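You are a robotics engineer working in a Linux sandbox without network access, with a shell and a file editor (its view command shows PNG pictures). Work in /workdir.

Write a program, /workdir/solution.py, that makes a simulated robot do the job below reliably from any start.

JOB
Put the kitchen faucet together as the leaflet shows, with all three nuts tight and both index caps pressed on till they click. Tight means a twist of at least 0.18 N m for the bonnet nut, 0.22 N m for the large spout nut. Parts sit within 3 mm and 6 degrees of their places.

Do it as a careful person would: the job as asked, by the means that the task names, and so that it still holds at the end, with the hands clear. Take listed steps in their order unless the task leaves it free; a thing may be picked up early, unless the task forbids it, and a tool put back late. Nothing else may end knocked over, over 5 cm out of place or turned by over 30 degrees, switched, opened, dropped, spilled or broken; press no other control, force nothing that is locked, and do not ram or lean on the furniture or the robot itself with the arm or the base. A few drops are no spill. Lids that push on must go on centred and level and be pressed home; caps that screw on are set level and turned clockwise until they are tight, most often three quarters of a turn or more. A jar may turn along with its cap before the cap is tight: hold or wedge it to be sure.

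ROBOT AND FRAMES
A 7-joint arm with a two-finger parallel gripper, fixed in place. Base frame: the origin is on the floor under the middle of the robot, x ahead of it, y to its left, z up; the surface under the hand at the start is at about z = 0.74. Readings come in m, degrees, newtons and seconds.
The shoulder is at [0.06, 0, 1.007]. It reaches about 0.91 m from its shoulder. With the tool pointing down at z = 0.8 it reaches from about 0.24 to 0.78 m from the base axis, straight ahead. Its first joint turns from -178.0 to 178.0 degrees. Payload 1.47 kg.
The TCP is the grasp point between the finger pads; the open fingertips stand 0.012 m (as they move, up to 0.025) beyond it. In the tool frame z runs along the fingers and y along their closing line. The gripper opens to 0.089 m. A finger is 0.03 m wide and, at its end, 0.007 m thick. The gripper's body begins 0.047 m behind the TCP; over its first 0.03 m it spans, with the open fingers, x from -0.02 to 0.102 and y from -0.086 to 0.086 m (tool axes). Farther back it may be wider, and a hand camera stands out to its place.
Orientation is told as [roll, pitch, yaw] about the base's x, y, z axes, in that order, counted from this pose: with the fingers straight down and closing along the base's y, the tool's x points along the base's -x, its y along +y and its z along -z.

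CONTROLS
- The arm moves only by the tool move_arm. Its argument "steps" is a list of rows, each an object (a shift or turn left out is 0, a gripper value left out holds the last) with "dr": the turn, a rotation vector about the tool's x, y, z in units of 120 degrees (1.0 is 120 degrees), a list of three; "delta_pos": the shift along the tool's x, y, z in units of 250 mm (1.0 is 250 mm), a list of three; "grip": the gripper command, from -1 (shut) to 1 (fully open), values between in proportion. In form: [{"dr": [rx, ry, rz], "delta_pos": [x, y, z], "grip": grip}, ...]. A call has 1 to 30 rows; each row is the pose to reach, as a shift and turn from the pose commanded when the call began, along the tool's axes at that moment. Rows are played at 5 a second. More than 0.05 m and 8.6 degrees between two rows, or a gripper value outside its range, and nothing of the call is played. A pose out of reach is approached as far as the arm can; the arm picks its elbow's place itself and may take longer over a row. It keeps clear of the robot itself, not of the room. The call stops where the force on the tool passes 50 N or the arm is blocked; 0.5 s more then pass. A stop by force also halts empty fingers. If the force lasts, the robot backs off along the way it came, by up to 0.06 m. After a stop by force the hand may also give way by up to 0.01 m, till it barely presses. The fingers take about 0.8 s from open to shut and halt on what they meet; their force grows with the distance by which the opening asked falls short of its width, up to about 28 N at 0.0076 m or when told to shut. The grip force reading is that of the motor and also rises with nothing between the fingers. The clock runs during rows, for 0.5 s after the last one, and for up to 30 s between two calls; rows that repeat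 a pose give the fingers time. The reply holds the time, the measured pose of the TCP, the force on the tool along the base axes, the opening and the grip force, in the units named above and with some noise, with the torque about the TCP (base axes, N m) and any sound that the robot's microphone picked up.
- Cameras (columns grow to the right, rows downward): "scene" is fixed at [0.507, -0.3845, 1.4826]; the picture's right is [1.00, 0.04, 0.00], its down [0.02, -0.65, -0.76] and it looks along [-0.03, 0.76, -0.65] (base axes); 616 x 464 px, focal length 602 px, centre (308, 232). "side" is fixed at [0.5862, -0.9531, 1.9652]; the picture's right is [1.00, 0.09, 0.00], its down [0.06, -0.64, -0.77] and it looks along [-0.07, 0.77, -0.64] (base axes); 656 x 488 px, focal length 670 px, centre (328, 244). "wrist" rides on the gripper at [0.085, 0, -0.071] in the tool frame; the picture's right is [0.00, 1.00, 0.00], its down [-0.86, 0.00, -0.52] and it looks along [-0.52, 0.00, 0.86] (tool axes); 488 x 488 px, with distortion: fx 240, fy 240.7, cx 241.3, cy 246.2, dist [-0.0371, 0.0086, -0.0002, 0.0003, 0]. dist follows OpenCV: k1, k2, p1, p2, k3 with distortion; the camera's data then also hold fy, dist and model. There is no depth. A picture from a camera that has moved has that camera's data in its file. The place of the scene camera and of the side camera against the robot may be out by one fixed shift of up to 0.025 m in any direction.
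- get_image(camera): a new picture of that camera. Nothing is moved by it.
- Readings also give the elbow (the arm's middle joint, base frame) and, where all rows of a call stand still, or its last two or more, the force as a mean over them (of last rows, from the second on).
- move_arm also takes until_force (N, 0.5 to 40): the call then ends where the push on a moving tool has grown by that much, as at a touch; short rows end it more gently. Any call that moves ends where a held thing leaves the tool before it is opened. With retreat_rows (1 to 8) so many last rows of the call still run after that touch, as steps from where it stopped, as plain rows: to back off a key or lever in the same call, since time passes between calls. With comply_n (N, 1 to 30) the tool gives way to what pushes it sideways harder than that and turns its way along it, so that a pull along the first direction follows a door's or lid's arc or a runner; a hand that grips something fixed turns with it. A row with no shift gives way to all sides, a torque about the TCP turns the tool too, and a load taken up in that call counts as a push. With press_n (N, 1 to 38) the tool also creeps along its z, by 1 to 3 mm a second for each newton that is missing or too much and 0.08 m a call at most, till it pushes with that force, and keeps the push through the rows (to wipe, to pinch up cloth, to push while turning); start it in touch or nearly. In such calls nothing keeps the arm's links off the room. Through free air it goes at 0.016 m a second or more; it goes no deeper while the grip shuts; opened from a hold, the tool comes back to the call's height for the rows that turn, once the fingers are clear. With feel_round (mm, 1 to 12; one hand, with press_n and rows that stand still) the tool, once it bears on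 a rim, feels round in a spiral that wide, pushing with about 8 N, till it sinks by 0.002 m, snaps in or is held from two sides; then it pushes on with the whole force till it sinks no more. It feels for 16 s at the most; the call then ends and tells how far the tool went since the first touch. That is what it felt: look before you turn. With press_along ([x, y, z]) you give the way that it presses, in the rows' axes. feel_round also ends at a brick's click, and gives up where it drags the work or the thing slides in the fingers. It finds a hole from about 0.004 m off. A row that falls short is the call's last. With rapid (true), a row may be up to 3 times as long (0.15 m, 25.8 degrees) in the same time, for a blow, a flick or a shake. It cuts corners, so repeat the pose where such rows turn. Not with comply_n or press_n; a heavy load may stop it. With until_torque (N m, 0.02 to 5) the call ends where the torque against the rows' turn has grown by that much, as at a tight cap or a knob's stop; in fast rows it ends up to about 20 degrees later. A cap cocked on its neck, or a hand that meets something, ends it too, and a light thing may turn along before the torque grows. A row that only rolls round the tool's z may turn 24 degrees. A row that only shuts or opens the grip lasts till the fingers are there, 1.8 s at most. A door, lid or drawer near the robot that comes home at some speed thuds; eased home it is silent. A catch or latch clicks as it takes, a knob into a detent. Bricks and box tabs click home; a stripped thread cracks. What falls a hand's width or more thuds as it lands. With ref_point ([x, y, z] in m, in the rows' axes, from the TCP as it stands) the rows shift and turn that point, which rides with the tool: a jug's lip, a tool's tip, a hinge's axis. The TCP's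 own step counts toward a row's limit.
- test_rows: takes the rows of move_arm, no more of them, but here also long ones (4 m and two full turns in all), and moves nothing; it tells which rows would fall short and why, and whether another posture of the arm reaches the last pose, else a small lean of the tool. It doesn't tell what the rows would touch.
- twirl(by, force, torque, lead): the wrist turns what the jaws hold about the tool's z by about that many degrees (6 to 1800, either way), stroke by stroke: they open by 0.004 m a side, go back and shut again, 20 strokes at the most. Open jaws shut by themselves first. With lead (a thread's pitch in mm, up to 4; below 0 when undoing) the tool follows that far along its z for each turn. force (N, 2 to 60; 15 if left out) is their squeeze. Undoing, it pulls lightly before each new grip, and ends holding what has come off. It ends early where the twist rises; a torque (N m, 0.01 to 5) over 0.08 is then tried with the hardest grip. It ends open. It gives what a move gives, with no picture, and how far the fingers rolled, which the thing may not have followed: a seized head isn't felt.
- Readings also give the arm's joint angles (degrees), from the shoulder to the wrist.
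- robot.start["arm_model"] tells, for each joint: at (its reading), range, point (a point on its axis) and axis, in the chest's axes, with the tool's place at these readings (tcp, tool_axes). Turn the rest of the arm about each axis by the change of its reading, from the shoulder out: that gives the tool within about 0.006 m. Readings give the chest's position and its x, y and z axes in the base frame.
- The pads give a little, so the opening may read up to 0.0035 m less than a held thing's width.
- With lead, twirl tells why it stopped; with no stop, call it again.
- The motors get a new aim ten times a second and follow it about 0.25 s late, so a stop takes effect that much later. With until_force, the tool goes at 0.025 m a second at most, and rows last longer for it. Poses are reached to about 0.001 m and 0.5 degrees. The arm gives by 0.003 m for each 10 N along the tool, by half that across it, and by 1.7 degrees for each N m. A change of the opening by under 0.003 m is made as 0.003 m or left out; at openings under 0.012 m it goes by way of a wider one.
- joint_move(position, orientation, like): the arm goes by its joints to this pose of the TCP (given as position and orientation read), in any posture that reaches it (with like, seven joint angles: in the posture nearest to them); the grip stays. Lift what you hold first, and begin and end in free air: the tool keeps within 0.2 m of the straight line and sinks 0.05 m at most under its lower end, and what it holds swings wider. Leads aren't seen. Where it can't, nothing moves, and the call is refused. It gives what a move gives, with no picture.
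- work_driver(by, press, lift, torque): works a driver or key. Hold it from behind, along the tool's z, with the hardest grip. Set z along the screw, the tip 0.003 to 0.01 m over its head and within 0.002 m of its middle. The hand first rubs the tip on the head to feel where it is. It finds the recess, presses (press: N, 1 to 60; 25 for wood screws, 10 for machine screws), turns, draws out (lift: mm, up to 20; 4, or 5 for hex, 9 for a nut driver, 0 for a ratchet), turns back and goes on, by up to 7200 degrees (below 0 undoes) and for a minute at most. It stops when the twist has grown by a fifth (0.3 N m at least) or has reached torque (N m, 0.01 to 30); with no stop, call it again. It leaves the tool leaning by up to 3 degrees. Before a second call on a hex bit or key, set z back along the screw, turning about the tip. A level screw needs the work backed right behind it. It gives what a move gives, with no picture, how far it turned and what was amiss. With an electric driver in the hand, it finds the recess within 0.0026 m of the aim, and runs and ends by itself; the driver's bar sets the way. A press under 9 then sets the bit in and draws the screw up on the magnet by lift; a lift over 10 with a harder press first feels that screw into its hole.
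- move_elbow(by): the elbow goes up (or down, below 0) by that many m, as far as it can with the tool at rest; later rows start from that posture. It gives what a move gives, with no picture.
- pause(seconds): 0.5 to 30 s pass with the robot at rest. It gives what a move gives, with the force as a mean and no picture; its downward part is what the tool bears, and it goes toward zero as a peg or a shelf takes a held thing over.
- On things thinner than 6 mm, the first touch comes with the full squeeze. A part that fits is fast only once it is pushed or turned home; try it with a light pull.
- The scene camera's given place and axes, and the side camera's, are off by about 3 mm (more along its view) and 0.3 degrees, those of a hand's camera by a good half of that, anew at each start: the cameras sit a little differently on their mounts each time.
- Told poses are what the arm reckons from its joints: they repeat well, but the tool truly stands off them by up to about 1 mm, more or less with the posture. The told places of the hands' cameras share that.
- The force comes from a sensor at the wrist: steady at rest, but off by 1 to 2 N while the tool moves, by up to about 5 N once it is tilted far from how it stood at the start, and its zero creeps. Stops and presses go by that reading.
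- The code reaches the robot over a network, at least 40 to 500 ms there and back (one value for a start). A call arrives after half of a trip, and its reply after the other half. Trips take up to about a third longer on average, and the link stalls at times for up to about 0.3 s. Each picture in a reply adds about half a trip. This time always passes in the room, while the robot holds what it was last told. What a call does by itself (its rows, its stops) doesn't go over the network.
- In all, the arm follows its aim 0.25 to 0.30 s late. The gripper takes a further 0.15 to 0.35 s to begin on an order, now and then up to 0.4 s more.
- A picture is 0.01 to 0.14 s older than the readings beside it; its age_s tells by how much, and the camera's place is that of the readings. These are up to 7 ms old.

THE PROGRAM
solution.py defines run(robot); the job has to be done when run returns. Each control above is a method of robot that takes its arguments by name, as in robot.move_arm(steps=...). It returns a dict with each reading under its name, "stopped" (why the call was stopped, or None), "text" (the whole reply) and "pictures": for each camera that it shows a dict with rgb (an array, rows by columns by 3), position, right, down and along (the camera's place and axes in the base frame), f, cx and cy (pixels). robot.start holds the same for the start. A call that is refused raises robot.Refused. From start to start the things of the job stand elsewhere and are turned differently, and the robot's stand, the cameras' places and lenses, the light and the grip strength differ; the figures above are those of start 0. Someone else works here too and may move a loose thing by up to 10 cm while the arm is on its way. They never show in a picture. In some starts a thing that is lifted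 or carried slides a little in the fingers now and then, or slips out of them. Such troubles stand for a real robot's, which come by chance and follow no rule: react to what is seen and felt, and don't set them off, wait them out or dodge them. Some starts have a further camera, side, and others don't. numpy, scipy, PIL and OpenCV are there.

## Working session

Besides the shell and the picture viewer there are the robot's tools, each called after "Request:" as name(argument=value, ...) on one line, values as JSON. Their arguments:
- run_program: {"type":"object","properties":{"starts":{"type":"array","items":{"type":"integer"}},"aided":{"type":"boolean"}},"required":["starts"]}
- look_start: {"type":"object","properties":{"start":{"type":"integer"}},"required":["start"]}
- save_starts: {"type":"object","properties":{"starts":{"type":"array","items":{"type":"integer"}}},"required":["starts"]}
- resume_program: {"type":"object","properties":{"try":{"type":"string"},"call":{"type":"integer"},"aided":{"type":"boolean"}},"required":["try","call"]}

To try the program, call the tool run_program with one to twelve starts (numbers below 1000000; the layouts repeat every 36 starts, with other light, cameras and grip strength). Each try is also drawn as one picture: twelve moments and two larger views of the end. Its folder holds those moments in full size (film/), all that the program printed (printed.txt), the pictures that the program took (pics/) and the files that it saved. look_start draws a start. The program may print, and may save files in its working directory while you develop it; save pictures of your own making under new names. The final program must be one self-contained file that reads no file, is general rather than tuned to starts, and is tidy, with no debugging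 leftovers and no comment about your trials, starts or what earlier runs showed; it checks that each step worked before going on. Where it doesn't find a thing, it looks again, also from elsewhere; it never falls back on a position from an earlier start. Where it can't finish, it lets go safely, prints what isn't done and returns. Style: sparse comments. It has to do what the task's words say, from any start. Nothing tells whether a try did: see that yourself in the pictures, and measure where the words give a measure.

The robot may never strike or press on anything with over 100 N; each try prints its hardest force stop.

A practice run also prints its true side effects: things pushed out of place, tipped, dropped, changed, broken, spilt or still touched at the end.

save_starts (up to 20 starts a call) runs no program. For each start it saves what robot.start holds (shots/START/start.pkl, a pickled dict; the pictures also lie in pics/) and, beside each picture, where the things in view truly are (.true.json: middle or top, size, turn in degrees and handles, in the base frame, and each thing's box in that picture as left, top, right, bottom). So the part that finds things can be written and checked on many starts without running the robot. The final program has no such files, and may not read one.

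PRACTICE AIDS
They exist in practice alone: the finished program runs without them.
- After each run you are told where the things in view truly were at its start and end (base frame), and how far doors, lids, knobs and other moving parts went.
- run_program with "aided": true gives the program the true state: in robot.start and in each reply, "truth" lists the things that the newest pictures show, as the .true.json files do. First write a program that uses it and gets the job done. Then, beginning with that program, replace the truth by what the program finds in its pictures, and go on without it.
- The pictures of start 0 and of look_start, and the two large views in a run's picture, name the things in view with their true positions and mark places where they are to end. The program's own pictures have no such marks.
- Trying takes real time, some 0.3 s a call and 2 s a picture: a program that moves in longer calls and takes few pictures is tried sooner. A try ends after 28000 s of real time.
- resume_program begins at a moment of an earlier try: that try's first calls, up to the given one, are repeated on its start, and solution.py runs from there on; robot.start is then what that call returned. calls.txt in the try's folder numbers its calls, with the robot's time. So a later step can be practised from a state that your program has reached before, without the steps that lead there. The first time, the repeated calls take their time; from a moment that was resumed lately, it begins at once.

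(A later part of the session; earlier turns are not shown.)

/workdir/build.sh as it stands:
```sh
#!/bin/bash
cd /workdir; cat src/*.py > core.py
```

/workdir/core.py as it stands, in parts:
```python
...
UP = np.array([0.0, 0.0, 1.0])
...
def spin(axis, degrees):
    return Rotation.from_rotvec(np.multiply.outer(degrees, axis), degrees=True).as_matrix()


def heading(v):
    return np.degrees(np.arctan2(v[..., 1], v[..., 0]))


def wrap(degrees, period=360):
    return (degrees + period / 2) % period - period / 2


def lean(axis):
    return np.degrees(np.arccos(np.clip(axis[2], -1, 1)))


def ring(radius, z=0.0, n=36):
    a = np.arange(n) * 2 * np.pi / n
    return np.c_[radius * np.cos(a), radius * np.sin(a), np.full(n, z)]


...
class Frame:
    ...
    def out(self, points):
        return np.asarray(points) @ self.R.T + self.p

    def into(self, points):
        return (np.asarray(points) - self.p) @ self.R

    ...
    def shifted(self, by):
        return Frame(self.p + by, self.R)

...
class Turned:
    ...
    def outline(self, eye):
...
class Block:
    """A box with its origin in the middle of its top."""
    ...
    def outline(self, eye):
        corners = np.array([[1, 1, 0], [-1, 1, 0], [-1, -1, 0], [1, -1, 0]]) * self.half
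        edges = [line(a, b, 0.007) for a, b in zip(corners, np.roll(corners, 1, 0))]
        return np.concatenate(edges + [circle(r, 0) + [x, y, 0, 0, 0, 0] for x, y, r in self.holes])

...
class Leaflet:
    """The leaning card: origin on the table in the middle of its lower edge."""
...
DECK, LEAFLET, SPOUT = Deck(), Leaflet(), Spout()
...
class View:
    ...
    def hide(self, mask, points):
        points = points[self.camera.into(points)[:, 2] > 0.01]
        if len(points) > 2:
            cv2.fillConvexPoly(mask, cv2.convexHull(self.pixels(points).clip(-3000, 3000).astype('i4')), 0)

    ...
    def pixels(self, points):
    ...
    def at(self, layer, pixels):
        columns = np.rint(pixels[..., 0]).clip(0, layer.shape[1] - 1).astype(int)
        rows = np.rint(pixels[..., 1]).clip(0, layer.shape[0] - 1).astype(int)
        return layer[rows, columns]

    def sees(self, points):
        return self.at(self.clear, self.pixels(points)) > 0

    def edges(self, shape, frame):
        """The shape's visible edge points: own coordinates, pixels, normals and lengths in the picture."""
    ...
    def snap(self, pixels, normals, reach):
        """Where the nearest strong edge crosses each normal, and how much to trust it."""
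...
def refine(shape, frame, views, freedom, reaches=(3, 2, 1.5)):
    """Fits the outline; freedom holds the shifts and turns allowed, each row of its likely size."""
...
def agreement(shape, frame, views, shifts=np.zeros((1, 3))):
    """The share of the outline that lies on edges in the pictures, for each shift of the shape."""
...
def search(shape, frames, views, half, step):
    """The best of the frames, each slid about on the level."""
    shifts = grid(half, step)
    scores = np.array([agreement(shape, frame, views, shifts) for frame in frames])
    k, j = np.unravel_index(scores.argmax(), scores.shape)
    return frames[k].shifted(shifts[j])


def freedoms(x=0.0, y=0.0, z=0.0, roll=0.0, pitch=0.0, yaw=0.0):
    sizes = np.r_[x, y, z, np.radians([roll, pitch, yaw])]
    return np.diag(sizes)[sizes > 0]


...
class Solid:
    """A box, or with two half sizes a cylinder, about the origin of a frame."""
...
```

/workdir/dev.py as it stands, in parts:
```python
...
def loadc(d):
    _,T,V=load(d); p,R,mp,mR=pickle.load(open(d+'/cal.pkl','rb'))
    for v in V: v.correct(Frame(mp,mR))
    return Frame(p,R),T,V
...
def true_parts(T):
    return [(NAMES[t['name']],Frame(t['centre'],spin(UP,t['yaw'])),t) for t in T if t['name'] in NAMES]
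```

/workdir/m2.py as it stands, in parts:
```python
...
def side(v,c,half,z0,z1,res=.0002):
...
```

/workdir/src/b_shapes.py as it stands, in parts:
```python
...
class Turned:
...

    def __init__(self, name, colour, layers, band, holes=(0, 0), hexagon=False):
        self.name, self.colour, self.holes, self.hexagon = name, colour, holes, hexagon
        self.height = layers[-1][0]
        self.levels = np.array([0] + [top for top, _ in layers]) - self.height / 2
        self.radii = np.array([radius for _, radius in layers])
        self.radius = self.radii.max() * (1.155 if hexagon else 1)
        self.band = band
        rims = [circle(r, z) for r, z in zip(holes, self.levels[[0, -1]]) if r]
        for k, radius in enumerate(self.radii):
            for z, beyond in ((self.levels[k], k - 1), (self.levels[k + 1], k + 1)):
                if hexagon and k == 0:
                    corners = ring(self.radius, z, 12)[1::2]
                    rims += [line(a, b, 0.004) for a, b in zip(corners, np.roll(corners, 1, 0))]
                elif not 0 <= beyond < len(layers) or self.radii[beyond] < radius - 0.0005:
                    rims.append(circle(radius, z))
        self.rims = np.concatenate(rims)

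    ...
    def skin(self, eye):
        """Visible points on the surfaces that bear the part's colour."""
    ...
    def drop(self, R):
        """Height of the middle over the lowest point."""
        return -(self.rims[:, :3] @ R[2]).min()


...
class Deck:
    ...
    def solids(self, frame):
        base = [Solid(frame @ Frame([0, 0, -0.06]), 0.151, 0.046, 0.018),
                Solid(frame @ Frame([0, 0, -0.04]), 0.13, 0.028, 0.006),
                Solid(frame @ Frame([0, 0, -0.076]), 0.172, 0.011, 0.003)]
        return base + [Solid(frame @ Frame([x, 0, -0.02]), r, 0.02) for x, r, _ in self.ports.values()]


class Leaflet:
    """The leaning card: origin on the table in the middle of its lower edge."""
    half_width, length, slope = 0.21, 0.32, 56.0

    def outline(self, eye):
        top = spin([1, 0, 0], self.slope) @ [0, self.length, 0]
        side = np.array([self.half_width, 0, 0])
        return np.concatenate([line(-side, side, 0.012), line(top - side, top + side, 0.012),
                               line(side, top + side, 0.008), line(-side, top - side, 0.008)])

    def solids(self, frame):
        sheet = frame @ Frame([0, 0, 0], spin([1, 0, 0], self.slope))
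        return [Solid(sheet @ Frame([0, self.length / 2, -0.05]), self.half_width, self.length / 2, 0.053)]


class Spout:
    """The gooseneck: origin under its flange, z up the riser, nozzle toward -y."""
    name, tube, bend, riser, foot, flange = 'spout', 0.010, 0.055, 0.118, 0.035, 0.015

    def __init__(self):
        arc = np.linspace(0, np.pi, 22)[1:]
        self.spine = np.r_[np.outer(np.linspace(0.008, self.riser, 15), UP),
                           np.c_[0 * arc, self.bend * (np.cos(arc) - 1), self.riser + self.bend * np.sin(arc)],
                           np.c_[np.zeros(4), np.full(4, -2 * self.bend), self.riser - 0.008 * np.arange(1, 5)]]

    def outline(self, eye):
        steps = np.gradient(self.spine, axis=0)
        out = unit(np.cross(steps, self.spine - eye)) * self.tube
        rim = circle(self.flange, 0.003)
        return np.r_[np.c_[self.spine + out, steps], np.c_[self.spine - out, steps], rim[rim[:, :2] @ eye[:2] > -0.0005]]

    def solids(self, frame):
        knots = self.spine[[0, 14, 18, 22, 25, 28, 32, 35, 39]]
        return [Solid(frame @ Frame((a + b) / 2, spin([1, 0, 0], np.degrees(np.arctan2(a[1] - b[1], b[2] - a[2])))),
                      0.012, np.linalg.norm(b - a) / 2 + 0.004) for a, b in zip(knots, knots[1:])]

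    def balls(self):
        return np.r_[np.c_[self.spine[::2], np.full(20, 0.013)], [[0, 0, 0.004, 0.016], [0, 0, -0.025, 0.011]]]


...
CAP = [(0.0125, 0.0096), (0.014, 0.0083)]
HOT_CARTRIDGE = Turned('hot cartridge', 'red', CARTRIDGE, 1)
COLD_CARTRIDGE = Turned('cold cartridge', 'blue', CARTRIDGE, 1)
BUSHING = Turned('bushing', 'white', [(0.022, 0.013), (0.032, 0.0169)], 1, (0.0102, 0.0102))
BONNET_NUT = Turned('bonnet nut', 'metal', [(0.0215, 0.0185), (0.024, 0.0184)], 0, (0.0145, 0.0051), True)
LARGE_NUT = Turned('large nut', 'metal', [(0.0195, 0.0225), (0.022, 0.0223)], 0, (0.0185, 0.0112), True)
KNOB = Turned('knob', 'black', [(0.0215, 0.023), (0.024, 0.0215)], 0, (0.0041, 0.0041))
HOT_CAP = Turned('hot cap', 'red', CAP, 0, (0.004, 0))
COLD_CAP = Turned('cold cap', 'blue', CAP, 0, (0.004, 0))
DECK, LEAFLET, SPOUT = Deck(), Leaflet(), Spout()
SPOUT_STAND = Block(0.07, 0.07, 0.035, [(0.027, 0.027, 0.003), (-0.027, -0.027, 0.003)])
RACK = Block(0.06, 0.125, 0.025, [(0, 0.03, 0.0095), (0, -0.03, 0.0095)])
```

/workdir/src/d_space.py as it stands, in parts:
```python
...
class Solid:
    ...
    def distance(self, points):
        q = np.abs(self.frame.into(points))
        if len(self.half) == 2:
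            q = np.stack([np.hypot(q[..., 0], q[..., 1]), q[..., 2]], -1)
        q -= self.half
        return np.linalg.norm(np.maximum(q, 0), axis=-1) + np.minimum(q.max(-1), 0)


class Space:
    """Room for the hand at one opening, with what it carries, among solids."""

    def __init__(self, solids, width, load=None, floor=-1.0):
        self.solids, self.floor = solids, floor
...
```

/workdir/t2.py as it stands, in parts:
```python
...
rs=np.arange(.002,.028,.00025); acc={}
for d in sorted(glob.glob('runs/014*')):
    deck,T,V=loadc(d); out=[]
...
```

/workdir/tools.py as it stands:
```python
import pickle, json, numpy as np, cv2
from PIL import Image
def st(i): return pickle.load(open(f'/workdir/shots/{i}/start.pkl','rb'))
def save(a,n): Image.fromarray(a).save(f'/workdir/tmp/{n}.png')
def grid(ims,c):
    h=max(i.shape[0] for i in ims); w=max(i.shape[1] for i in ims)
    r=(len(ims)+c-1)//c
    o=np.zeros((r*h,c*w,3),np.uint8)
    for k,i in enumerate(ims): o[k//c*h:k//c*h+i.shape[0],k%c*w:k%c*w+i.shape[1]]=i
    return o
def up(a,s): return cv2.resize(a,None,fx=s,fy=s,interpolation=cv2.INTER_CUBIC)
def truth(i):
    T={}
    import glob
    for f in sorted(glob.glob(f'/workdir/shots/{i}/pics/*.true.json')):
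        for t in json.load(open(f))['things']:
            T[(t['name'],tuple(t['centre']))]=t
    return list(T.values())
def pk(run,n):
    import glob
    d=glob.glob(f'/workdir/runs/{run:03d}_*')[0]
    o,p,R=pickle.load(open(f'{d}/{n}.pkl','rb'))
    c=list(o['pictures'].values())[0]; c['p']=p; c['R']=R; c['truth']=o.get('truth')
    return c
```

View /workdir/tmp/a.png

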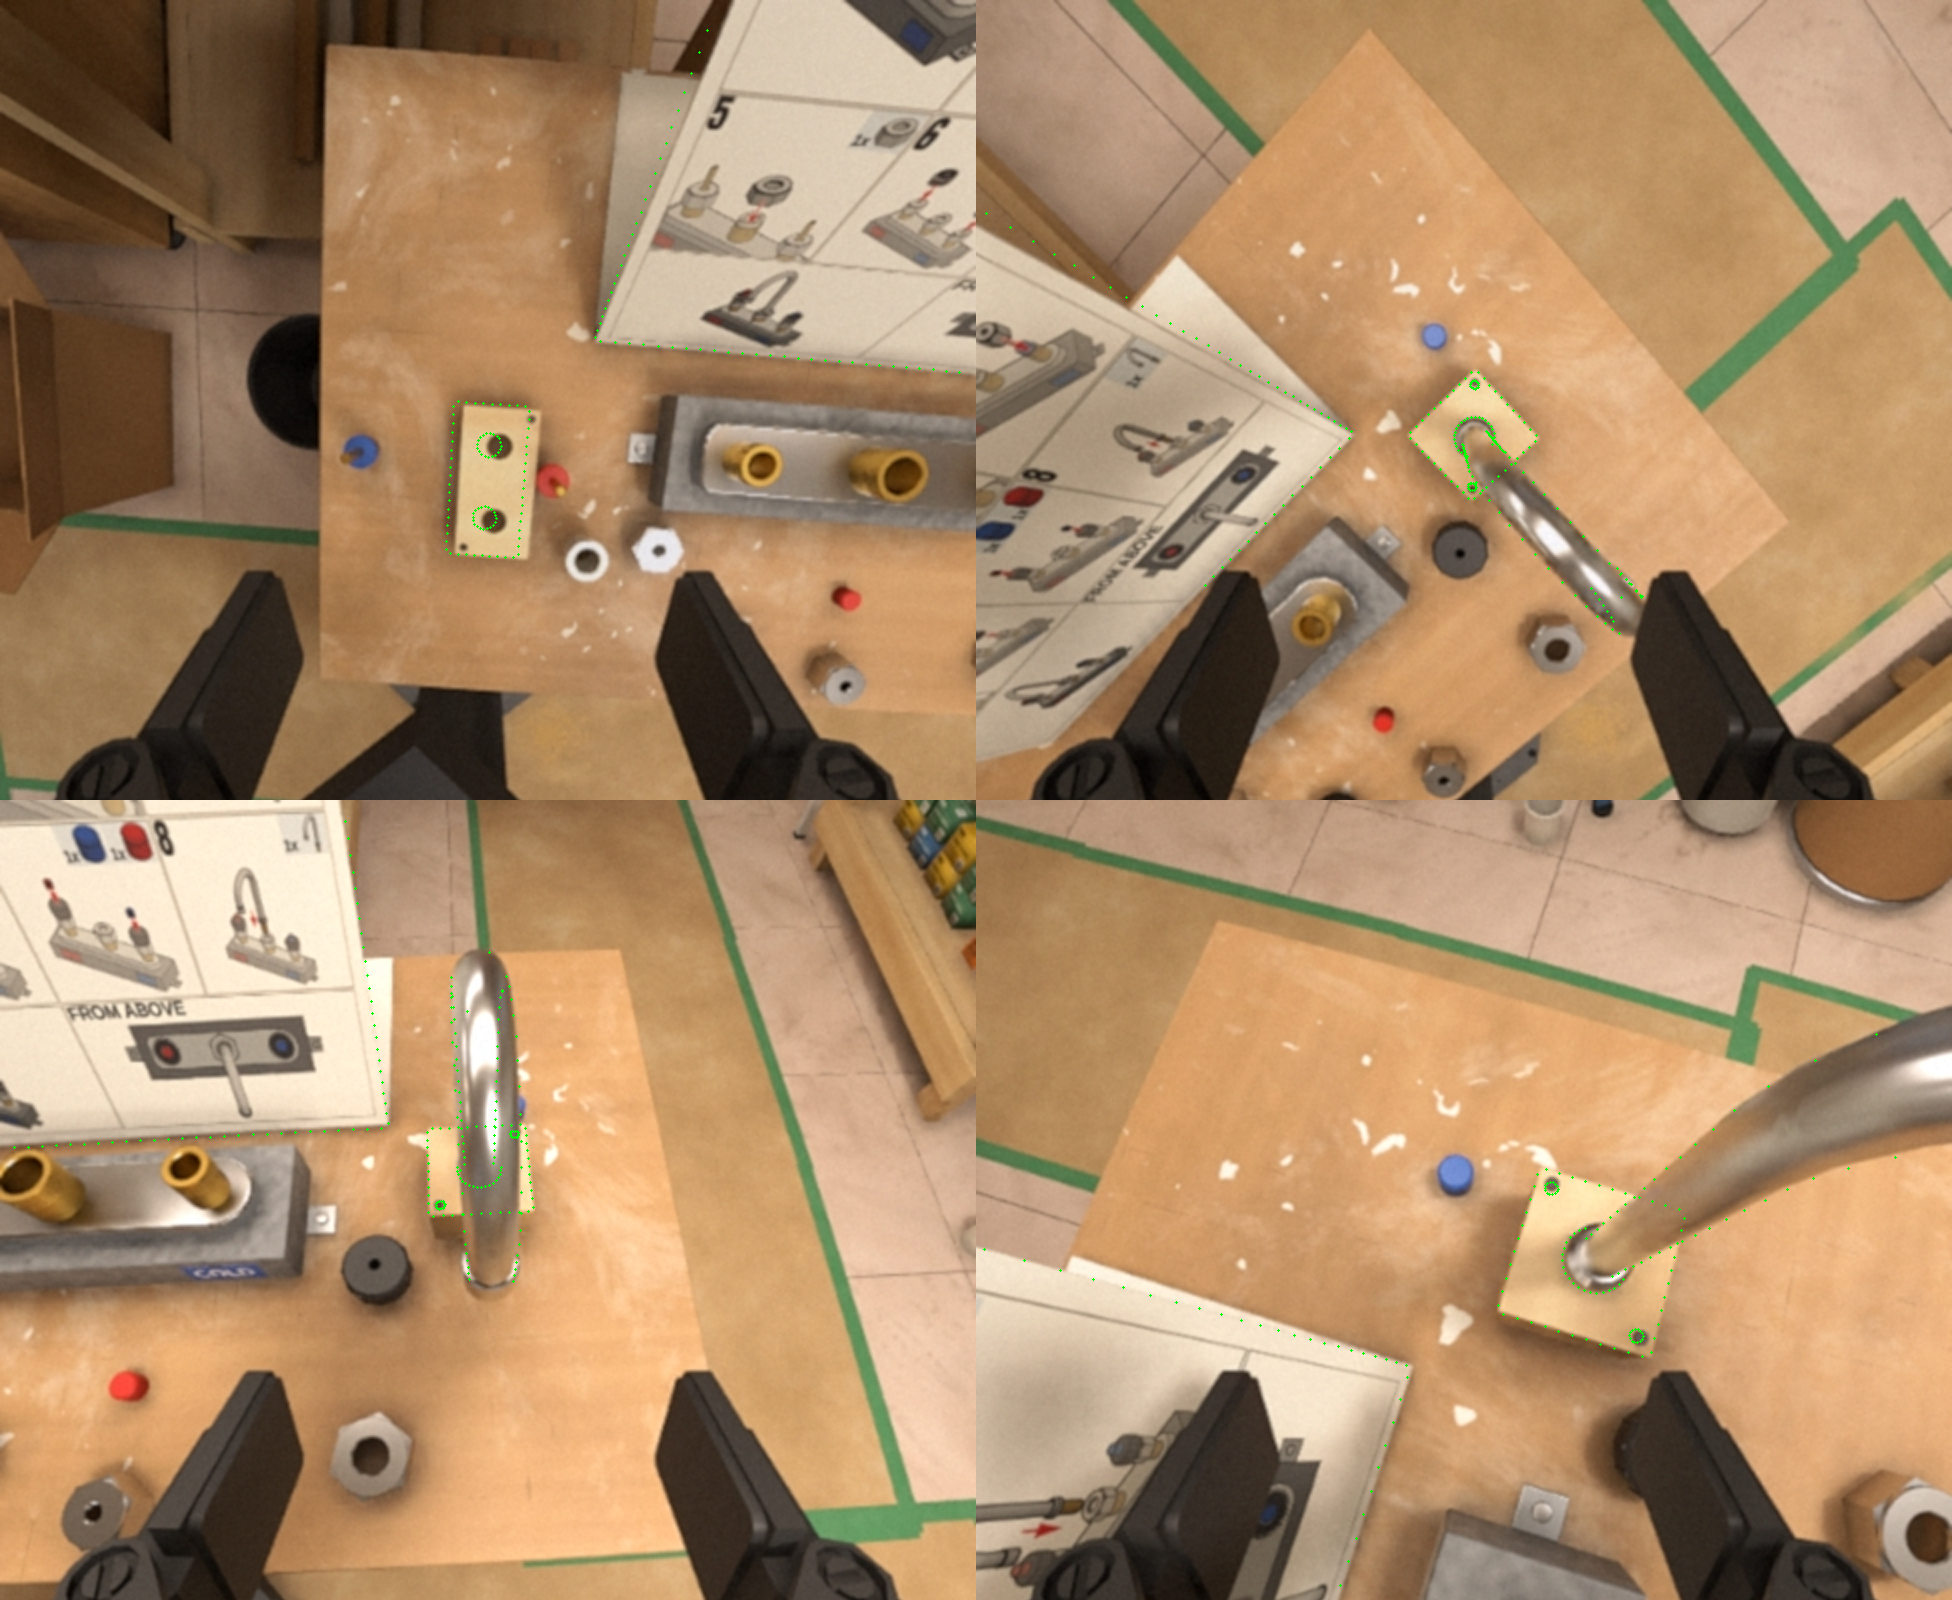

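```bash
cd /workdir; cat > t4.py <<'E'
from dev import *
import core
from scipy.optimize import minimize
def fitp(make,x0,sc,views,reaches=(4,3,2,1.5)):
    x=np.array(x0,float)
    for r in reaches:
        sh,f=make(x); M=[]
        for v in views:
            e=sh.outline(f.into(v.camera.p)); ok=v.sees(f.out(e[:,:3])); P,u,n,l=v.edges(sh,f)
            if len(P): fo,tr=v.snap(u,n,r); M.append((v,ok,fo,n*tr[:,None],len(e)))
        def res(y):
            sh,f=make(y); out=[]
            for v,ok,fo,n,N in M:
                e=sh.outline(f.into(v.camera.p))
                out.append(((v.pixels(f.out(e[ok,:3]))-fo)*n).sum(1) if len(e)==N else np.zeros(len(fo)))
            return np.concatenate(out+[(y-x0)/sc*.3])
        x=least_squares(res,x,x_scale=sc,loss='soft_l1',f_scale=.4,max_nfev=10,diff_step=1e-5).x
    return x,agreement(*make(x),views)
for d in sorted(glob.glob('runs/014*')):
    deck,T,V=loadc(d); S=[v for v in V if v.tag in 'spcg']
    D=lambda p,y=0: deck@Frame(p,spin(UP,y))
    print(d)
    print(' rack',*fitp(lambda x:(Block(x[3],x[4],.02,[(0,x[5],x[6]),(0,-x[5],x[6])]),D(x[:3])),[-.28,-.035,-.055,.06,.121,.03,.0095],[.005]*7,S))
    print(' stand',*fitp(lambda x:(Block(x[3],x[4],.02,[(x[5],x[5],x[6]),(-x[5],-x[5],x[6])]),D(x[:3])),[.28,.015,-.04,.071,.071,.027,.003],[.005]*7,S))
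    print(' base',*fitp(lambda x:(Block(x[3],x[4],.02),D(x[:3])),[0.001,0.001,-.043,.3,.09],[.005]*5,S,(8,6,4,3,2)))
    L=[t for t in T if 'leaf' in t['name']]
    f=search(LEAFLET,[D([0,.08,-.078],y) for y in(-2,0,2)],S[:8],.06,.002)
    def mk(x):
        l=Leaflet(); l.half_width,l.length,l.slope=x[3:6]; return l,D([x[0],x[1],-.078],x[2])
    print(' leaf',*fitp(mk,[*deck.into(f.p)[:2]+1e-4,f.yaw-deck.yaw+.01,.209,.322,55.5],[.005,.005,1,.005,.005,2],S,(8,6,4,3,2)), L and deck.into(L[0]['centre']))
    def mk(x):
        class Sp(Spout): tube,bend,riser,flange=x[6:10]
        return Sp(),deck@Frame(x[:3],Rotation.from_rotvec(x[3:6],degrees=True).as_matrix())
    print(' spout',*fitp(mk,[.28,.015,-.04,1.6,.01,.01,.01,.055,.118,.015],[.003,.003,.0003,1,1,1,.002,.003,.005,.002],S))
E
python t4.py
```

```text
runs/014_start1
 rack [-0.28   -0.035  -0.055   0.06    0.121   0.03    0.0095] [0.8289]
 stand [ 0.2799  0.0149 -0.0399  0.07    0.0698  0.028   0.0032] [0.8355]
 base [ 0.001  0.001 -0.043  0.3    0.09 ] [0.6278]
 leaf [ 0.056   0.0851  0.547   0.2085  0.322  58.1751] [0.7235] []
 spout [ 0.2802  0.0145 -0.0425  1.5943 -0.1527  0.129   0.0099  0.0549  0.1187  0.0151] [0.7547]
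runs/014_start18
 rack [-0.2799 -0.0351 -0.0536  0.0599  0.1203  0.03    0.0097] [0.9725]
 stand [ 0.28   0.015 -0.04   0.071  0.071  0.027  0.003] [0.7866]
 base [-0.0107  0.     -0.0426  0.2767  0.0883] [0.6887]
 leaf [ 0.0001  0.0829  0.0099  0.209   0.3198 55.2989] [0.6932] []
 spout [ 0.2798  0.0149 -0.0415  1.9285 -0.0741 -0.0158  0.0098  0.055   0.11    0.0145] [0.5701]
runs/014_start5
 rack [-0.2801 -0.0349 -0.0522  0.06    0.1199  0.03    0.0099] [0.9519]
 stand [ 0.2802  0.015  -0.0399  0.0701  0.07    0.028   0.0031] [0.826]
 base [ 0.0002  0.0004 -0.0431  0.2989  0.089 ] [0.6963]
 leaf [ 0.0003  0.0828  0.0122  0.21    0.322  56.7601] [0.7393] []
 spout [ 0.2806  0.0149 -0.0442  1.6338 -0.2088  0.0868  0.0098  0.0549  0.1209  0.0148] [0.7197]
runs/014_start8
 rack [-0.28   -0.035  -0.055   0.06    0.121   0.03    0.0095] [0.7158]
 stand [ 0.28   0.015 -0.04   0.071  0.071  0.027  0.003] [0.7207]
 base [ 0.0016  0.0008 -0.0429  0.301   0.0898] [0.5107]
 leaf [-0.0001  0.0825  0.0474  0.2108  0.3219 61.6539] [0.7596] []
 spout [  0.2806   0.016   -0.0415  24.0589   0.0727 -18.373    0.0098   0.051    0.1523   0.0145] [0.1587]
```

```bash
cd /workdir; python - <<'E'
s=open('src/b_shapes.py').read()
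s=s.replace("half_width, length, slope = 0.21, 0.32, 56.0","half_width, length, slope = 0.21, 0.318, 57.0")
s=s.replace("'spout', 0.010, 0.055, 0.118, 0.035, 0.015","'spout', 0.0099, 0.055, 0.1175, 0.034, 0.015")
s=s.replace("Block(0.07, 0.07, 0.035, [(0.027, 0.027, 0.003), (-0.027, -0.027, 0.003)])","Block(0.07, 0.07, 0.038, [(0.028, 0.028, 0.003), (-0.028, -0.028, 0.003)])")
s=s.replace("Block(0.06, 0.125, 0.025, [(0, 0.03, 0.0095), (0, -0.03, 0.0095)])","Block(0.06, 0.12, 0.025, [(0, 0.03, 0.01), (0, -0.03, 0.01)])")
s=s.replace("Solid(frame @ Frame([0, 0, -0.06]), 0.151, 0.046, 0.018)","Solid(frame @ Frame([0, 0, -0.0605]), 0.15, 0.045, 0.0175)")
open('src/b_shapes.py','w').write(s)
E
./build.sh; cat > t5.py <<'E'
from dev import *
ims=[]
for d in sorted(glob.glob('runs/014*')):
    deck,T,V=loadc(d); S=[v for v in V if v.tag in 's']
    xs,ys=np.arange(-.48,.48,.002),np.arange(.33,-.3,-.002); X,Y=np.meshgrid(xs,ys)
    pts=deck.out(np.c_[np.random.uniform(-.3,.3,500),np.random.uniform(-.2,-.07,500),np.full(500,-.078)])
    col=np.concatenate([np.log(v.at(v.image,v.pixels(pts[v.sees(pts)]))+8) for v in S]); ch=np.median(col[:,:2]-col[:,1:],0); print(d,ch,[int(np.median(v.at(v.image,v.pixels(pts[v.sees(pts)]))[:,1])) for v in S])
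    P=deck.out(np.stack([X,Y,X*0-.078+.023],-1)); A=0;N=1e-3
    for v in S:
        L=np.log(v.image+8); r=L[...,0]-L[...,1]-ch[0]+.3; b=L[...,1]-L[...,2]-ch[1]+.37
        M=np.stack([np.clip((r-b-.3)/.25,0,1)+np.clip((-(r+b)-.3)/.3,0,1),np.clip((.45-abs(r+b))/.15,0,1)*(abs(r-b)<.25),np.clip((b-r-.13)/.08,0,1)*(b<.7)*(r+b>.35)],-1)
        u=v.pixels(P); s=v.at(v.clear,u)[...,None]; A=A+v.at(M,u)*s; N=N+s
    ims.append(up((np.clip(A/N,0,1)*255).astype('u1'),2))
save(tile(ims,2),'a')
E
python t5.py
```

```text
runs/014_start1 [0.2502 0.4173] [160, 163, 165, 155, 168, 158, 169, 172]
runs/014_start18 [0.2089 0.3379] [152, 147, 163, 143, 162, 153, 156, 156]
runs/014_start5 [0.2676 0.3403] [158, 153, 145, 165, 151, 151, 156, 144]
runs/014_start8 [0.2555 0.3319] [129, 117, 123, 130, 127, 135, 129, 113]
```

View /workdir/tmp/a.png

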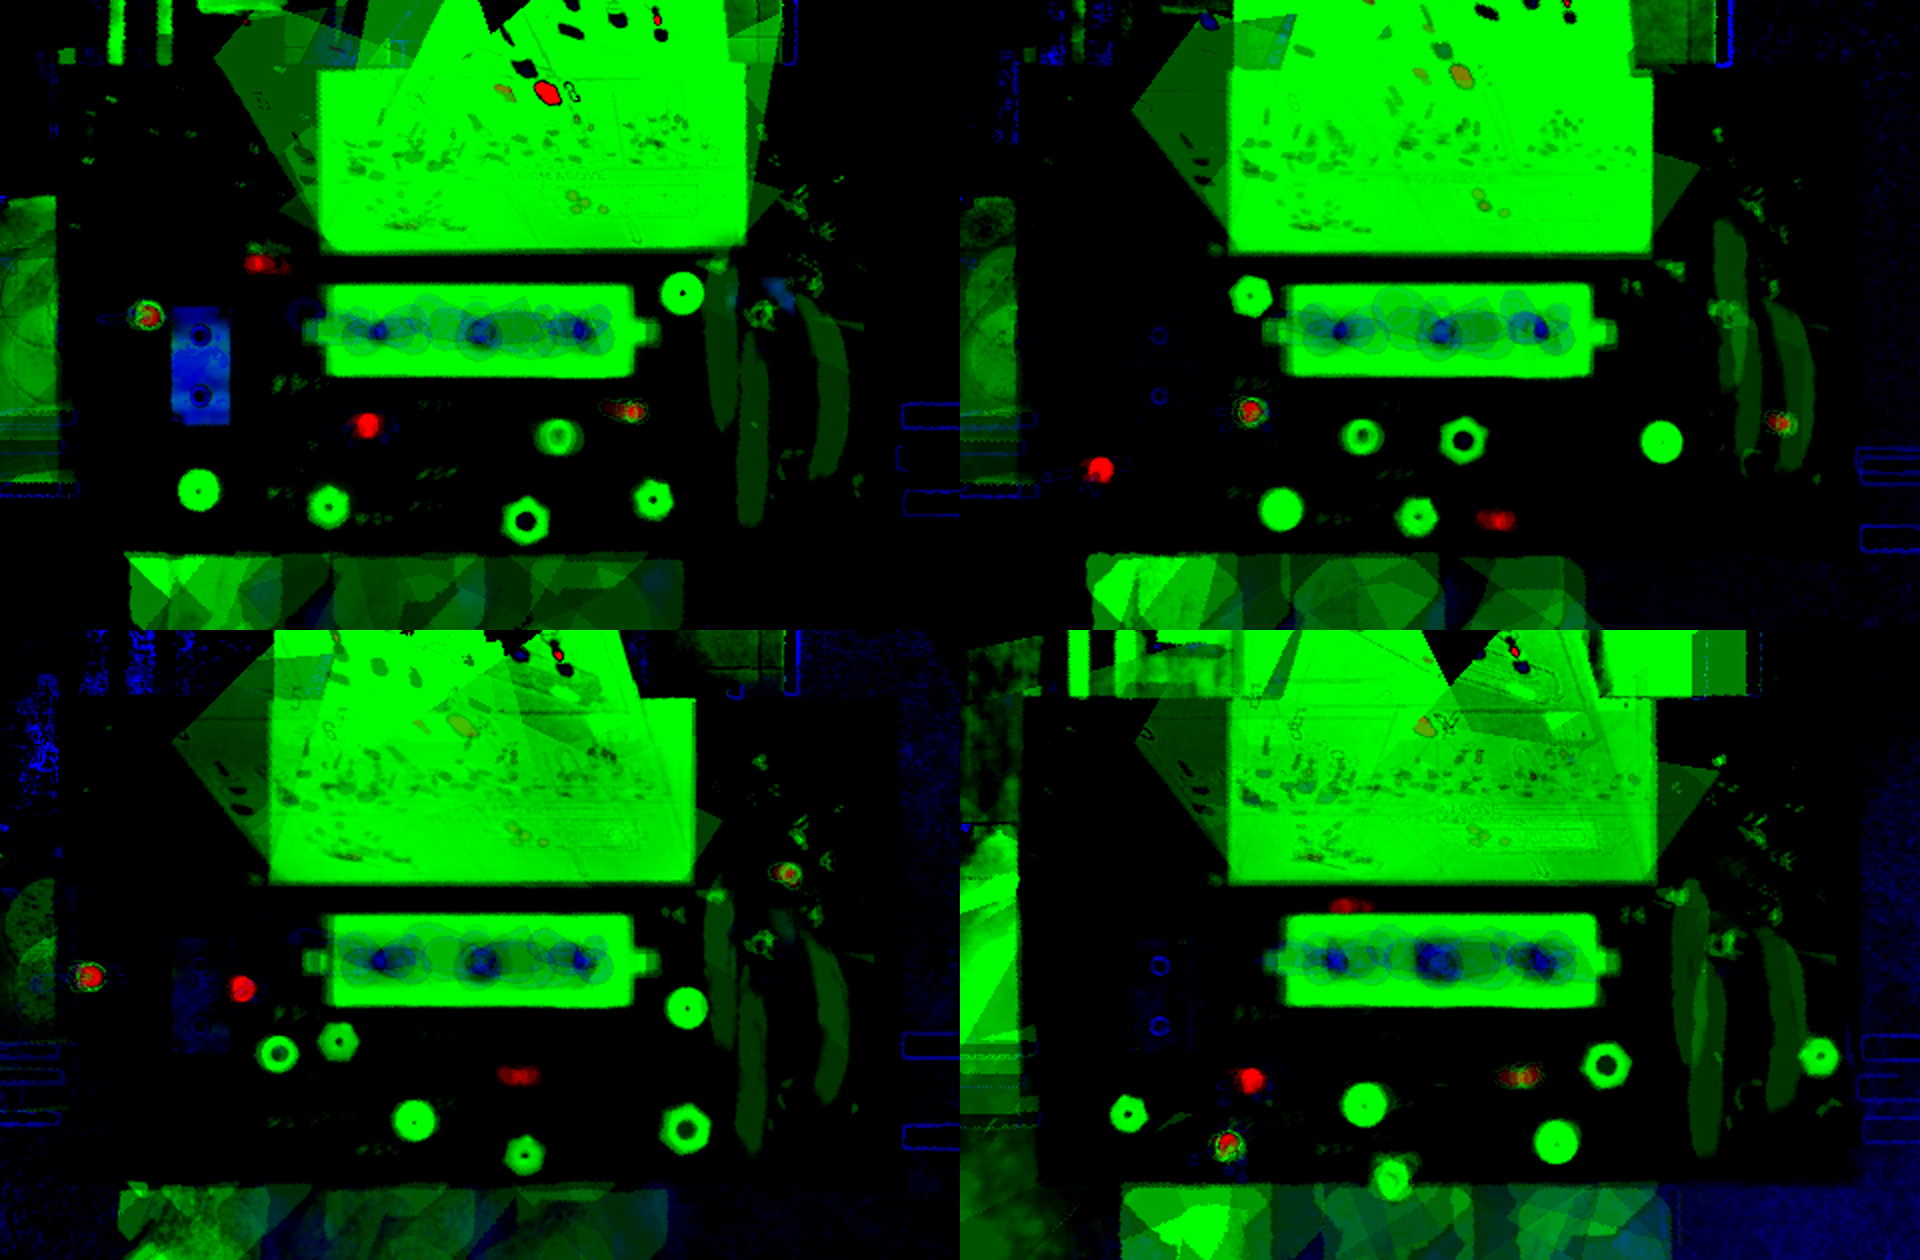

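```bash
cd /workdir; cat > src/f_bench.py <<'E'


# ---------------------------------------------------------------- what lies where

class Part:
    def __init__(self, shape, frame, score=0.0):
        self.shape, self.frame, self.score = shape, frame, score
        self.port = None


def rest_frames(shape, point, level):
    """The ways a part can rest on a surface: upright, upside down and on its side."""
    rolls = (0, 15, 30, 45) if shape.hexagon else (0,)
    tipped = spin([0, 1, 0], shape.side_lean)
    groups = [[spin(UP, a) for a in rolls], [spin(UP, a) @ spin([0, 1, 0], 180) for a in rolls],
              [spin(UP, a) @ tipped for a in range(0, 360, 15)]]
    return [[Frame(np.r_[point[:2], level + shape.drop(R)], R) for R in group] for group in groups]


class Bench:
    CELL = 0.0025

    def __init__(self, deck, views):
        self.fixtures, self.parts = {DECK: deck}, []
        self.ticks = np.arange(-0.5, 0.5, self.CELL), np.arange(-0.3, 0.34, self.CELL)
        bare = self.cells(0)[30:90:3, 80:320:3].reshape(-1, 3)
        wood = np.log(np.concatenate([view.at(view.image, view.pixels(bare[view.sees(bare)])) for view in views]) + 8)
        self.wood = np.median(wood, axis=0)
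        self.wood_tint = np.median(wood[:, :2] - wood[:, 1:], axis=0)

    @property
    def deck(self):
        return self.fixtures[DECK]

    @property
    def level(self):
        return self.deck.p[2] - DECK.height

    def port(self, name):
        return self.deck.out([DECK.ports[name][0], 0, 0])

    def cells(self, height):
        x, y = np.meshgrid(*self.ticks)
        return self.deck.out(np.stack([x, y, np.full_like(x, height - DECK.height)], -1))

    def solids(self, without=()):
        things = [(shape, frame) for shape, frame in self.fixtures.items()]
        things += [(part.shape, part.frame) for part in self.parts if part not in without and part.frame]
        return [solid for shape, frame in things for solid in shape.solids(frame)]

    def tints(self, pixels):
        """How well pixels match each colour of part, with the table as the white balance."""
        log = np.log(pixels + 8)
        red = log[..., 0] - log[..., 1] - self.wood_tint[0] + 0.28
        yellow = log[..., 1] - log[..., 2] - self.wood_tint[1] + 0.36
        light = log[..., 1] - self.wood[1]
        plain = np.clip((0.46 - np.abs(red + yellow)) / 0.15, 0, 1) * (np.abs(red - yellow) < 0.25)
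        return {'red': np.clip((red - yellow - 0.25) / 0.25, 0, 1), 'blue': np.clip((-red - yellow - 0.35) / 0.3, 0, 1),
                'metal': plain, 'white': plain * np.clip(1 + (light + 0.3) / 0.5, 0, 1),
                'black': np.maximum(plain, light < -1.1) * np.clip(-light / 0.3, 0, 1)}

    def unhidden(self, view):
        """The pixels in which nothing large can stand before the table."""
        mask = view.clear.copy()
        large = [(shape, frame) for shape, frame in self.fixtures.items()]
        large += [(part.shape, part.frame) for part in self.parts if part.frame and (part.port or part.shape is SPOUT)]
        for shape, frame in large:
            for solid in shape.solids(frame):
                view.hide(mask, solid.corners())
        return mask

    def sweep(self, shape, views, height, yaws):
        """Frames at which a flat outline best matches the edges at that height, over the whole table."""
        cells, field, seen = self.cells(height), 0, 0
        for view in views:
            pixels = view.pixels(cells).astype('f4')
            image = cv2.remap(view.image, pixels[..., 0], pixels[..., 1], cv2.INTER_LINEAR)
            slant = ((cv2.Sobel(image, -1, 1, 0) + 1j * cv2.Sobel(image, -1, 0, 1)) ** 2).sum(-1) / 64
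            mask = cv2.erode(view.at(self.unhidden(view), pixels), np.ones((3, 3)))
            field, seen = field + mask * slant / (np.abs(slant) + 150), seen + mask
        field = field / np.maximum(seen, 2)
        layers = [cv2.GaussianBlur(layer.astype('f4'), (0, 0), 0.8) for layer in (field.real, field.imag)]
        edges, found = shape.outline(UP), []
        half = int(np.linalg.norm(edges[:, :2], axis=1).max() / self.CELL) + 2
        for yaw in yaws:
            turn = spin(UP, yaw)
            columns, rows = np.rint(edges[:, :3] @ turn.T / self.CELL + half).astype(int).T[:2]
            kernel = np.zeros((2 * half + 1, 2 * half + 1), complex)
            kernel[rows, columns] = -np.exp(2j * np.radians(heading(edges[:, 3:] @ turn.T)))
            score = sum(cv2.filter2D(layer, -1, weights.astype('f4'), borderType=cv2.BORDER_CONSTANT)
                        for layer, weights in zip(layers, (kernel.real, kernel.imag)))
            cell = np.unravel_index(score.argmax(), score.shape)
            found.append((score[cell], Frame(cells[cell], self.deck.R @ turn)))
        return [frame for _, frame in sorted(found, key=lambda pair: -pair[0])[:4]]

    def find_fixtures(self, views):
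        """Finds the leaflet, the two wooden blocks and the spout; returns whether all were there."""
        self.fixtures = {DECK: self.deck}
        footprint = Block(2 * LEAFLET.half_width, 0.185, 0)
        guesses = {LEAFLET: lambda: [frame @ Frame([0, -0.0925, 0]) for frame in self.sweep(footprint, views, 0, range(-24, 25))],
                   RACK: lambda: self.sweep(RACK, views, 2 * RACK.half[2], range(0, 180, 5)),
                   SPOUT_STAND: lambda: self.sweep(SPOUT_STAND, views, 2 * SPOUT_STAND.half[2], range(0, 180, 5))}
        for shape, guess in guesses.items():
            fits = [refine(shape, frame, views, freedoms(0.005, 0.005, yaw=3), (5, 3, 2)) for frame in guess()]
            best = max(fits, key=lambda frame: agreement(shape, frame, views)[0])
            if agreement(shape, best, views)[0] > 0.5:
                self.fixtures[shape] = best
        return len(self.fixtures) == 4

    def find_spout(self, views):
        stand = self.fixtures[SPOUT_STAND]
        turns = [stand @ Frame([0, 0, 0], spin(UP, yaw) @ spin([1, 0, 0], 1.7)) for yaw in np.arange(0, 360, 2.5)]
        frame = max(turns, key=lambda frame: agreement(SPOUT, frame, views)[0])
        frame = refine(SPOUT, frame, views, freedoms(0.0003, 0.0003, 0, 0.3, 0.3, 2))
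        return Part(SPOUT, frame, agreement(SPOUT, frame, views)[0])

    def spots(self, views):
        """Places on the table that have a part's colour in most of the views."""
        layers = [(view, self.unhidden(view), self.tints(view.image)) for view in views]
        spots = []
        for height in (0.008, 0.02, 0.031):
            cells = self.cells(height)
            sums, seen = dict.fromkeys(('red', 'blue', 'metal'), 0), 0
            for view, mask, tints in layers:
                pixels = view.pixels(cells)
                open_ = view.at(mask, pixels)
                seen = seen + open_
                for colour in sums:
                    sums[colour] = sums[colour] + open_ * view.at(tints[colour], pixels)
            for colour, total in sums.items():
                share, size = (total / np.maximum(seen, 1)).astype('f4'), 3.6 if colour == 'metal' else 1.8
                peaks = cv2.GaussianBlur(share, (0, 0), size) - cv2.GaussianBlur(share, (0, 0), 12)
                spots += [(peaks[row, column], colour, cells[row, column])
                          for row, column in np.argwhere((peaks == maximum_filter(peaks, 9)) & (peaks > 0.22))]
        kept = []
        for _, colour, point in sorted(spots, key=lambda spot: -spot[0]):
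            if all(np.linalg.norm((point - other)[:2]) > 0.016 or colour != shade for shade, other in kept):
                kept.append((colour, point))
        return kept

    def likeness(self, shape, frame, views):
        """How well both the outline and the colour of a part match, from 0 to 1."""
        matches = [[0.0]]
        for view in views:
            points = frame.out(shape.skin(frame.into(view.camera.p)))
            matches.append(self.tints(view.at(view.image, view.pixels(points[view.sees(points)])))[shape.colour])
        return agreement(shape, frame, views)[0] * min(np.concatenate(matches).mean() / 0.75, 1)

    def settle(self, shape, frame, views):
        """Refits a resting part without lifting it off its surface."""
        turns = shape.hexagon or 20 < lean(frame.axis) < 160
        return refine(shape, frame, views, freedoms(0.004, 0.004, yaw=8 * turns))

    def readings(self, shapes, point, views):
        """Each way that one of the shapes could rest near a point, with its likeness."""
        found = []
        for shape in shapes:
            for frames in rest_frames(shape, point, self.level):
                frames = [frame.shifted(-(frame.axis * [1, 1, 0]) * shape.band_level) for frame in frames]
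                frame = self.settle(shape, search(shape, frames, views, 0.009, 0.0018), views)
                found.append(Part(shape, frame, self.likeness(shape, frame, views)))
        return sorted(found, key=lambda part: -part.score)

    def find_parts(self, views, shapes):
        """Finds the given loose parts; those not seen are left out."""
        masks, readings = [self.unhidden(view) for view in views], []
        for colour, point in self.spots(views):
            facing = [view for view, mask in zip(views, masks) if view.at(mask, view.pixels(point))]
            facing = sorted(facing, key=lambda view: np.linalg.norm(view.camera.p - point))[:3]
            alike = [shape for shape in set(shapes) if colour == (shape.colour if shape.colour in ('red', 'blue') else 'metal')]
            readings += self.readings(alike, point, facing)
        wanted, found = list(shapes), []
        for part in sorted(readings, key=lambda part: -part.score):
            apart = all(np.linalg.norm(part.frame.p - other.frame.p) > 0.8 * (part.shape.radius + other.shape.radius)
                        for other in found)
            if part.score > 0.4 and part.shape in wanted and apart:
                wanted.remove(part.shape)
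                found.append(part)
        return found
E
python - <<'E'
s=open('/workdir/src/b_shapes.py').read()
s=s.replace("holes=(0, 0), hexagon=False):\n        self.name, self.colour, self.holes, self.hexagon = name, colour, holes, hexagon","holes=(0, 0), hexagon=False, side_lean=90):\n        self.name, self.colour, self.hexagon, self.side_lean = name, colour, hexagon, side_lean")
s=s.replace("        self.band = band\n","        self.band, self.band_level = band, self.levels[band:band + 2].mean() * (colour in ('red', 'blue'))\n")
s=s.replace("CARTRIDGE, 1)","CARTRIDGE, 1, side_lean=81)").replace("1, (0.0102, 0.0102))","1, (0.0102, 0.0102), side_lean=80)")
s=s.replace("return [Solid(sheet @ Frame([0, self.length / 2, -0.05]), self.half_width, self.length / 2, 0.053)]","""return [Solid(sheet @ Frame([0, self.length / 2, 0]), self.half_width, self.length / 2, 0.003),
                Solid(frame @ Frame([0, 0.095, 0]), self.half_width, 0.095, 0.002)]""")
open('/workdir/src/b_shapes.py','w').write(s)
s=open('/workdir/src/d_space.py').read()
s=s.replace("""        return np.linalg.norm(np.maximum(q, 0), axis=-1) + np.minimum(q.max(-1), 0)
""","""        return np.linalg.norm(np.maximum(q, 0), axis=-1) + np.minimum(q.max(-1), 0)

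    def corners(self):
        if len(self.half) == 2:
            return self.frame.out(np.r_[ring(*self.half, 12), -ring(*self.half, 12)])
        return self.frame.out(list(itertools.product((1, -1), repeat=3)) * self.half)
""")
open('/workdir/src/d_space.py','w').write(s)
E
./build.sh; cat > t6.py <<'E'
from dev import *
ALL=[HOT_CARTRIDGE,COLD_CARTRIDGE,BUSHING,BONNET_NUT,BONNET_NUT,LARGE_NUT,KNOB,KNOB,HOT_CAP,COLD_CAP]
for d in sorted(glob.glob(sys.argv[1])):
    deck,T,V=loadc(d); S=[v for v in V if v.tag in 's']; t=time.time()
    B=Bench(deck,S); ok=B.find_fixtures(S); t1=time.time()
    sp=B.find_spout(S); B.parts.append(sp); t2=time.time()
    print(d,ok,[(type(s).__name__,(deck.into(f.p)[:2]*1e3).round().tolist(),round(wrap(f.yaw-deck.yaw,180),1),agreement(s,f,S)[0].round(2)) for s,f in B.fixtures.items()][1:],'spout',round(sp.frame.yaw-deck.yaw,1),deck.R.T@sp.frame.axis,sp.score.round(2))
    n=len(B.spots(S)); P=B.find_parts(S,ALL); out=[]
    for sh,fr,tt in true_parts(T):
        c=[p for p in P if p.shape is sh and np.linalg.norm(p.frame.p-fr.p)<.01]
        vs=sorted([v for v in S if v.at(B.unhidden(v),v.pixels(fr.p))],key=lambda v:np.linalg.norm(v.camera.p-fr.p))[:3]
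        R=B.readings([s for s in set(ALL) if s.colour==sh.colour or {s.colour,sh.colour}<={'metal','black','white'}],fr.p,vs)
        out.append('%s %s/%s%.0f %.2f'%(sh.name,'%.2f'%c[0].score if c and abs(lean(c[0].frame.axis)-tt['tilt'])<20 else 'MISS',R[1].shape.name,lean(R[1].frame.axis),R[1].score))
    print('   ',n,'spots',', '.join(out),'t %.1f %.1f %.1f'%(t1-t,t2-t1,time.time()-t2))
E
python t6.py 'runs/014*' | sed 's/np.float64//g'
```

```text
runs/014_start1 True [('Leaflet', [57.0, 85.0], (0.5), (0.69)), ('Block', [-280.0, -35.0], (-0.0), (0.99)), ('Block', [280.0, 15.0], (-0.0), (0.86))] spout 0.1 [-0.0016 -0.0307  0.9995] 0.78
    31 spots hot cartridge 0.75/hot cartridge180 0.34, knob MISS/knob0 0.78, cold cartridge MISS/cold cap180 0.16, knob MISS/knob0 0.76, bushing 0.94/bonnet nut0 0.63, bonnet nut 0.79/bonnet nut180 0.59, hot cap 0.68/hot cap90 0.42, bonnet nut 0.77/bonnet nut180 0.58, cold cap 0.47/cold cap90 0.30, large nut 0.82/large nut180 0.64 t 1.4 0.3 18.1
runs/014_start18 True [('Leaflet', [0.0, 83.0], (0.1), (0.78)), ('Block', [-280.0, -35.0], (-0.0), (0.98)), ('Block', [280.0, 15.0], (-0.0), (0.83))] spout -0.1 [-0.0004 -0.0323  0.9995] 0.71
    26 spots hot cartridge 0.69/hot cartridge180 0.41, knob 0.83/knob180 0.80, cold cartridge MISS/cold cap0 0.15, knob 0.82/knob180 0.80, bushing 0.89/bonnet nut0 0.56, bonnet nut 0.89/bonnet nut180 0.61, hot cap 0.72/hot cap180 0.60, bonnet nut 0.66/bonnet nut180 0.49, cold cap MISS/cold cap90 0.18, large nut 0.70/bushing180 0.52 t 1.3 0.3 15.8
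runs/014_start5 True [('Leaflet', [-0.0, 83.0], (-0.1), (0.77)), ('Block', [-280.0, -35.0], (-0.0), (0.97)), ('Block', [280.0, 15.0], (0.1), (0.83))] spout 0.6 [-0.0033 -0.0321  0.9995] 0.74
    18 spots hot cartridge 0.59/hot cartridge180 0.37, knob 0.85/knob180 0.79, cold cartridge 0.41/cold cap0 0.30, knob 0.71/knob180 0.67, bushing 0.97/bushing180 0.78, bonnet nut 0.69/bushing0 0.49, hot cap 0.68/hot cap180 0.48, bonnet nut 0.76/bonnet nut180 0.61, cold cap MISS/cold cap0 0.09, large nut 0.79/bushing180 0.62 t 1.3 0.3 14.1
runs/014_start8 True [('Leaflet', [0.0, 83.0], (-0.0), (0.74)), ('Block', [-280.0, -35.0], (-0.1), (0.97)), ('Block', [280.0, 15.0], (-0.1), (0.79))] spout 0.2 [-0.0026 -0.0314  0.9995] 0.66
    32 spots hot cartridge 0.68/hot cap0 0.40, knob MISS/knob0 0.81, cold cartridge MISS/cold cap0 0.15, knob MISS/knob0 0.83, bushing 0.87/bonnet nut180 0.55, bonnet nut MISS/bonnet nut180 0.38, hot cap MISS/hot cap90 0.25, bonnet nut 0.66/bushing0 0.46, cold cap 0.46/cold cap90 0.27, large nut 0.67/bushing180 0.52 t 1.3 0.3 19.9
```

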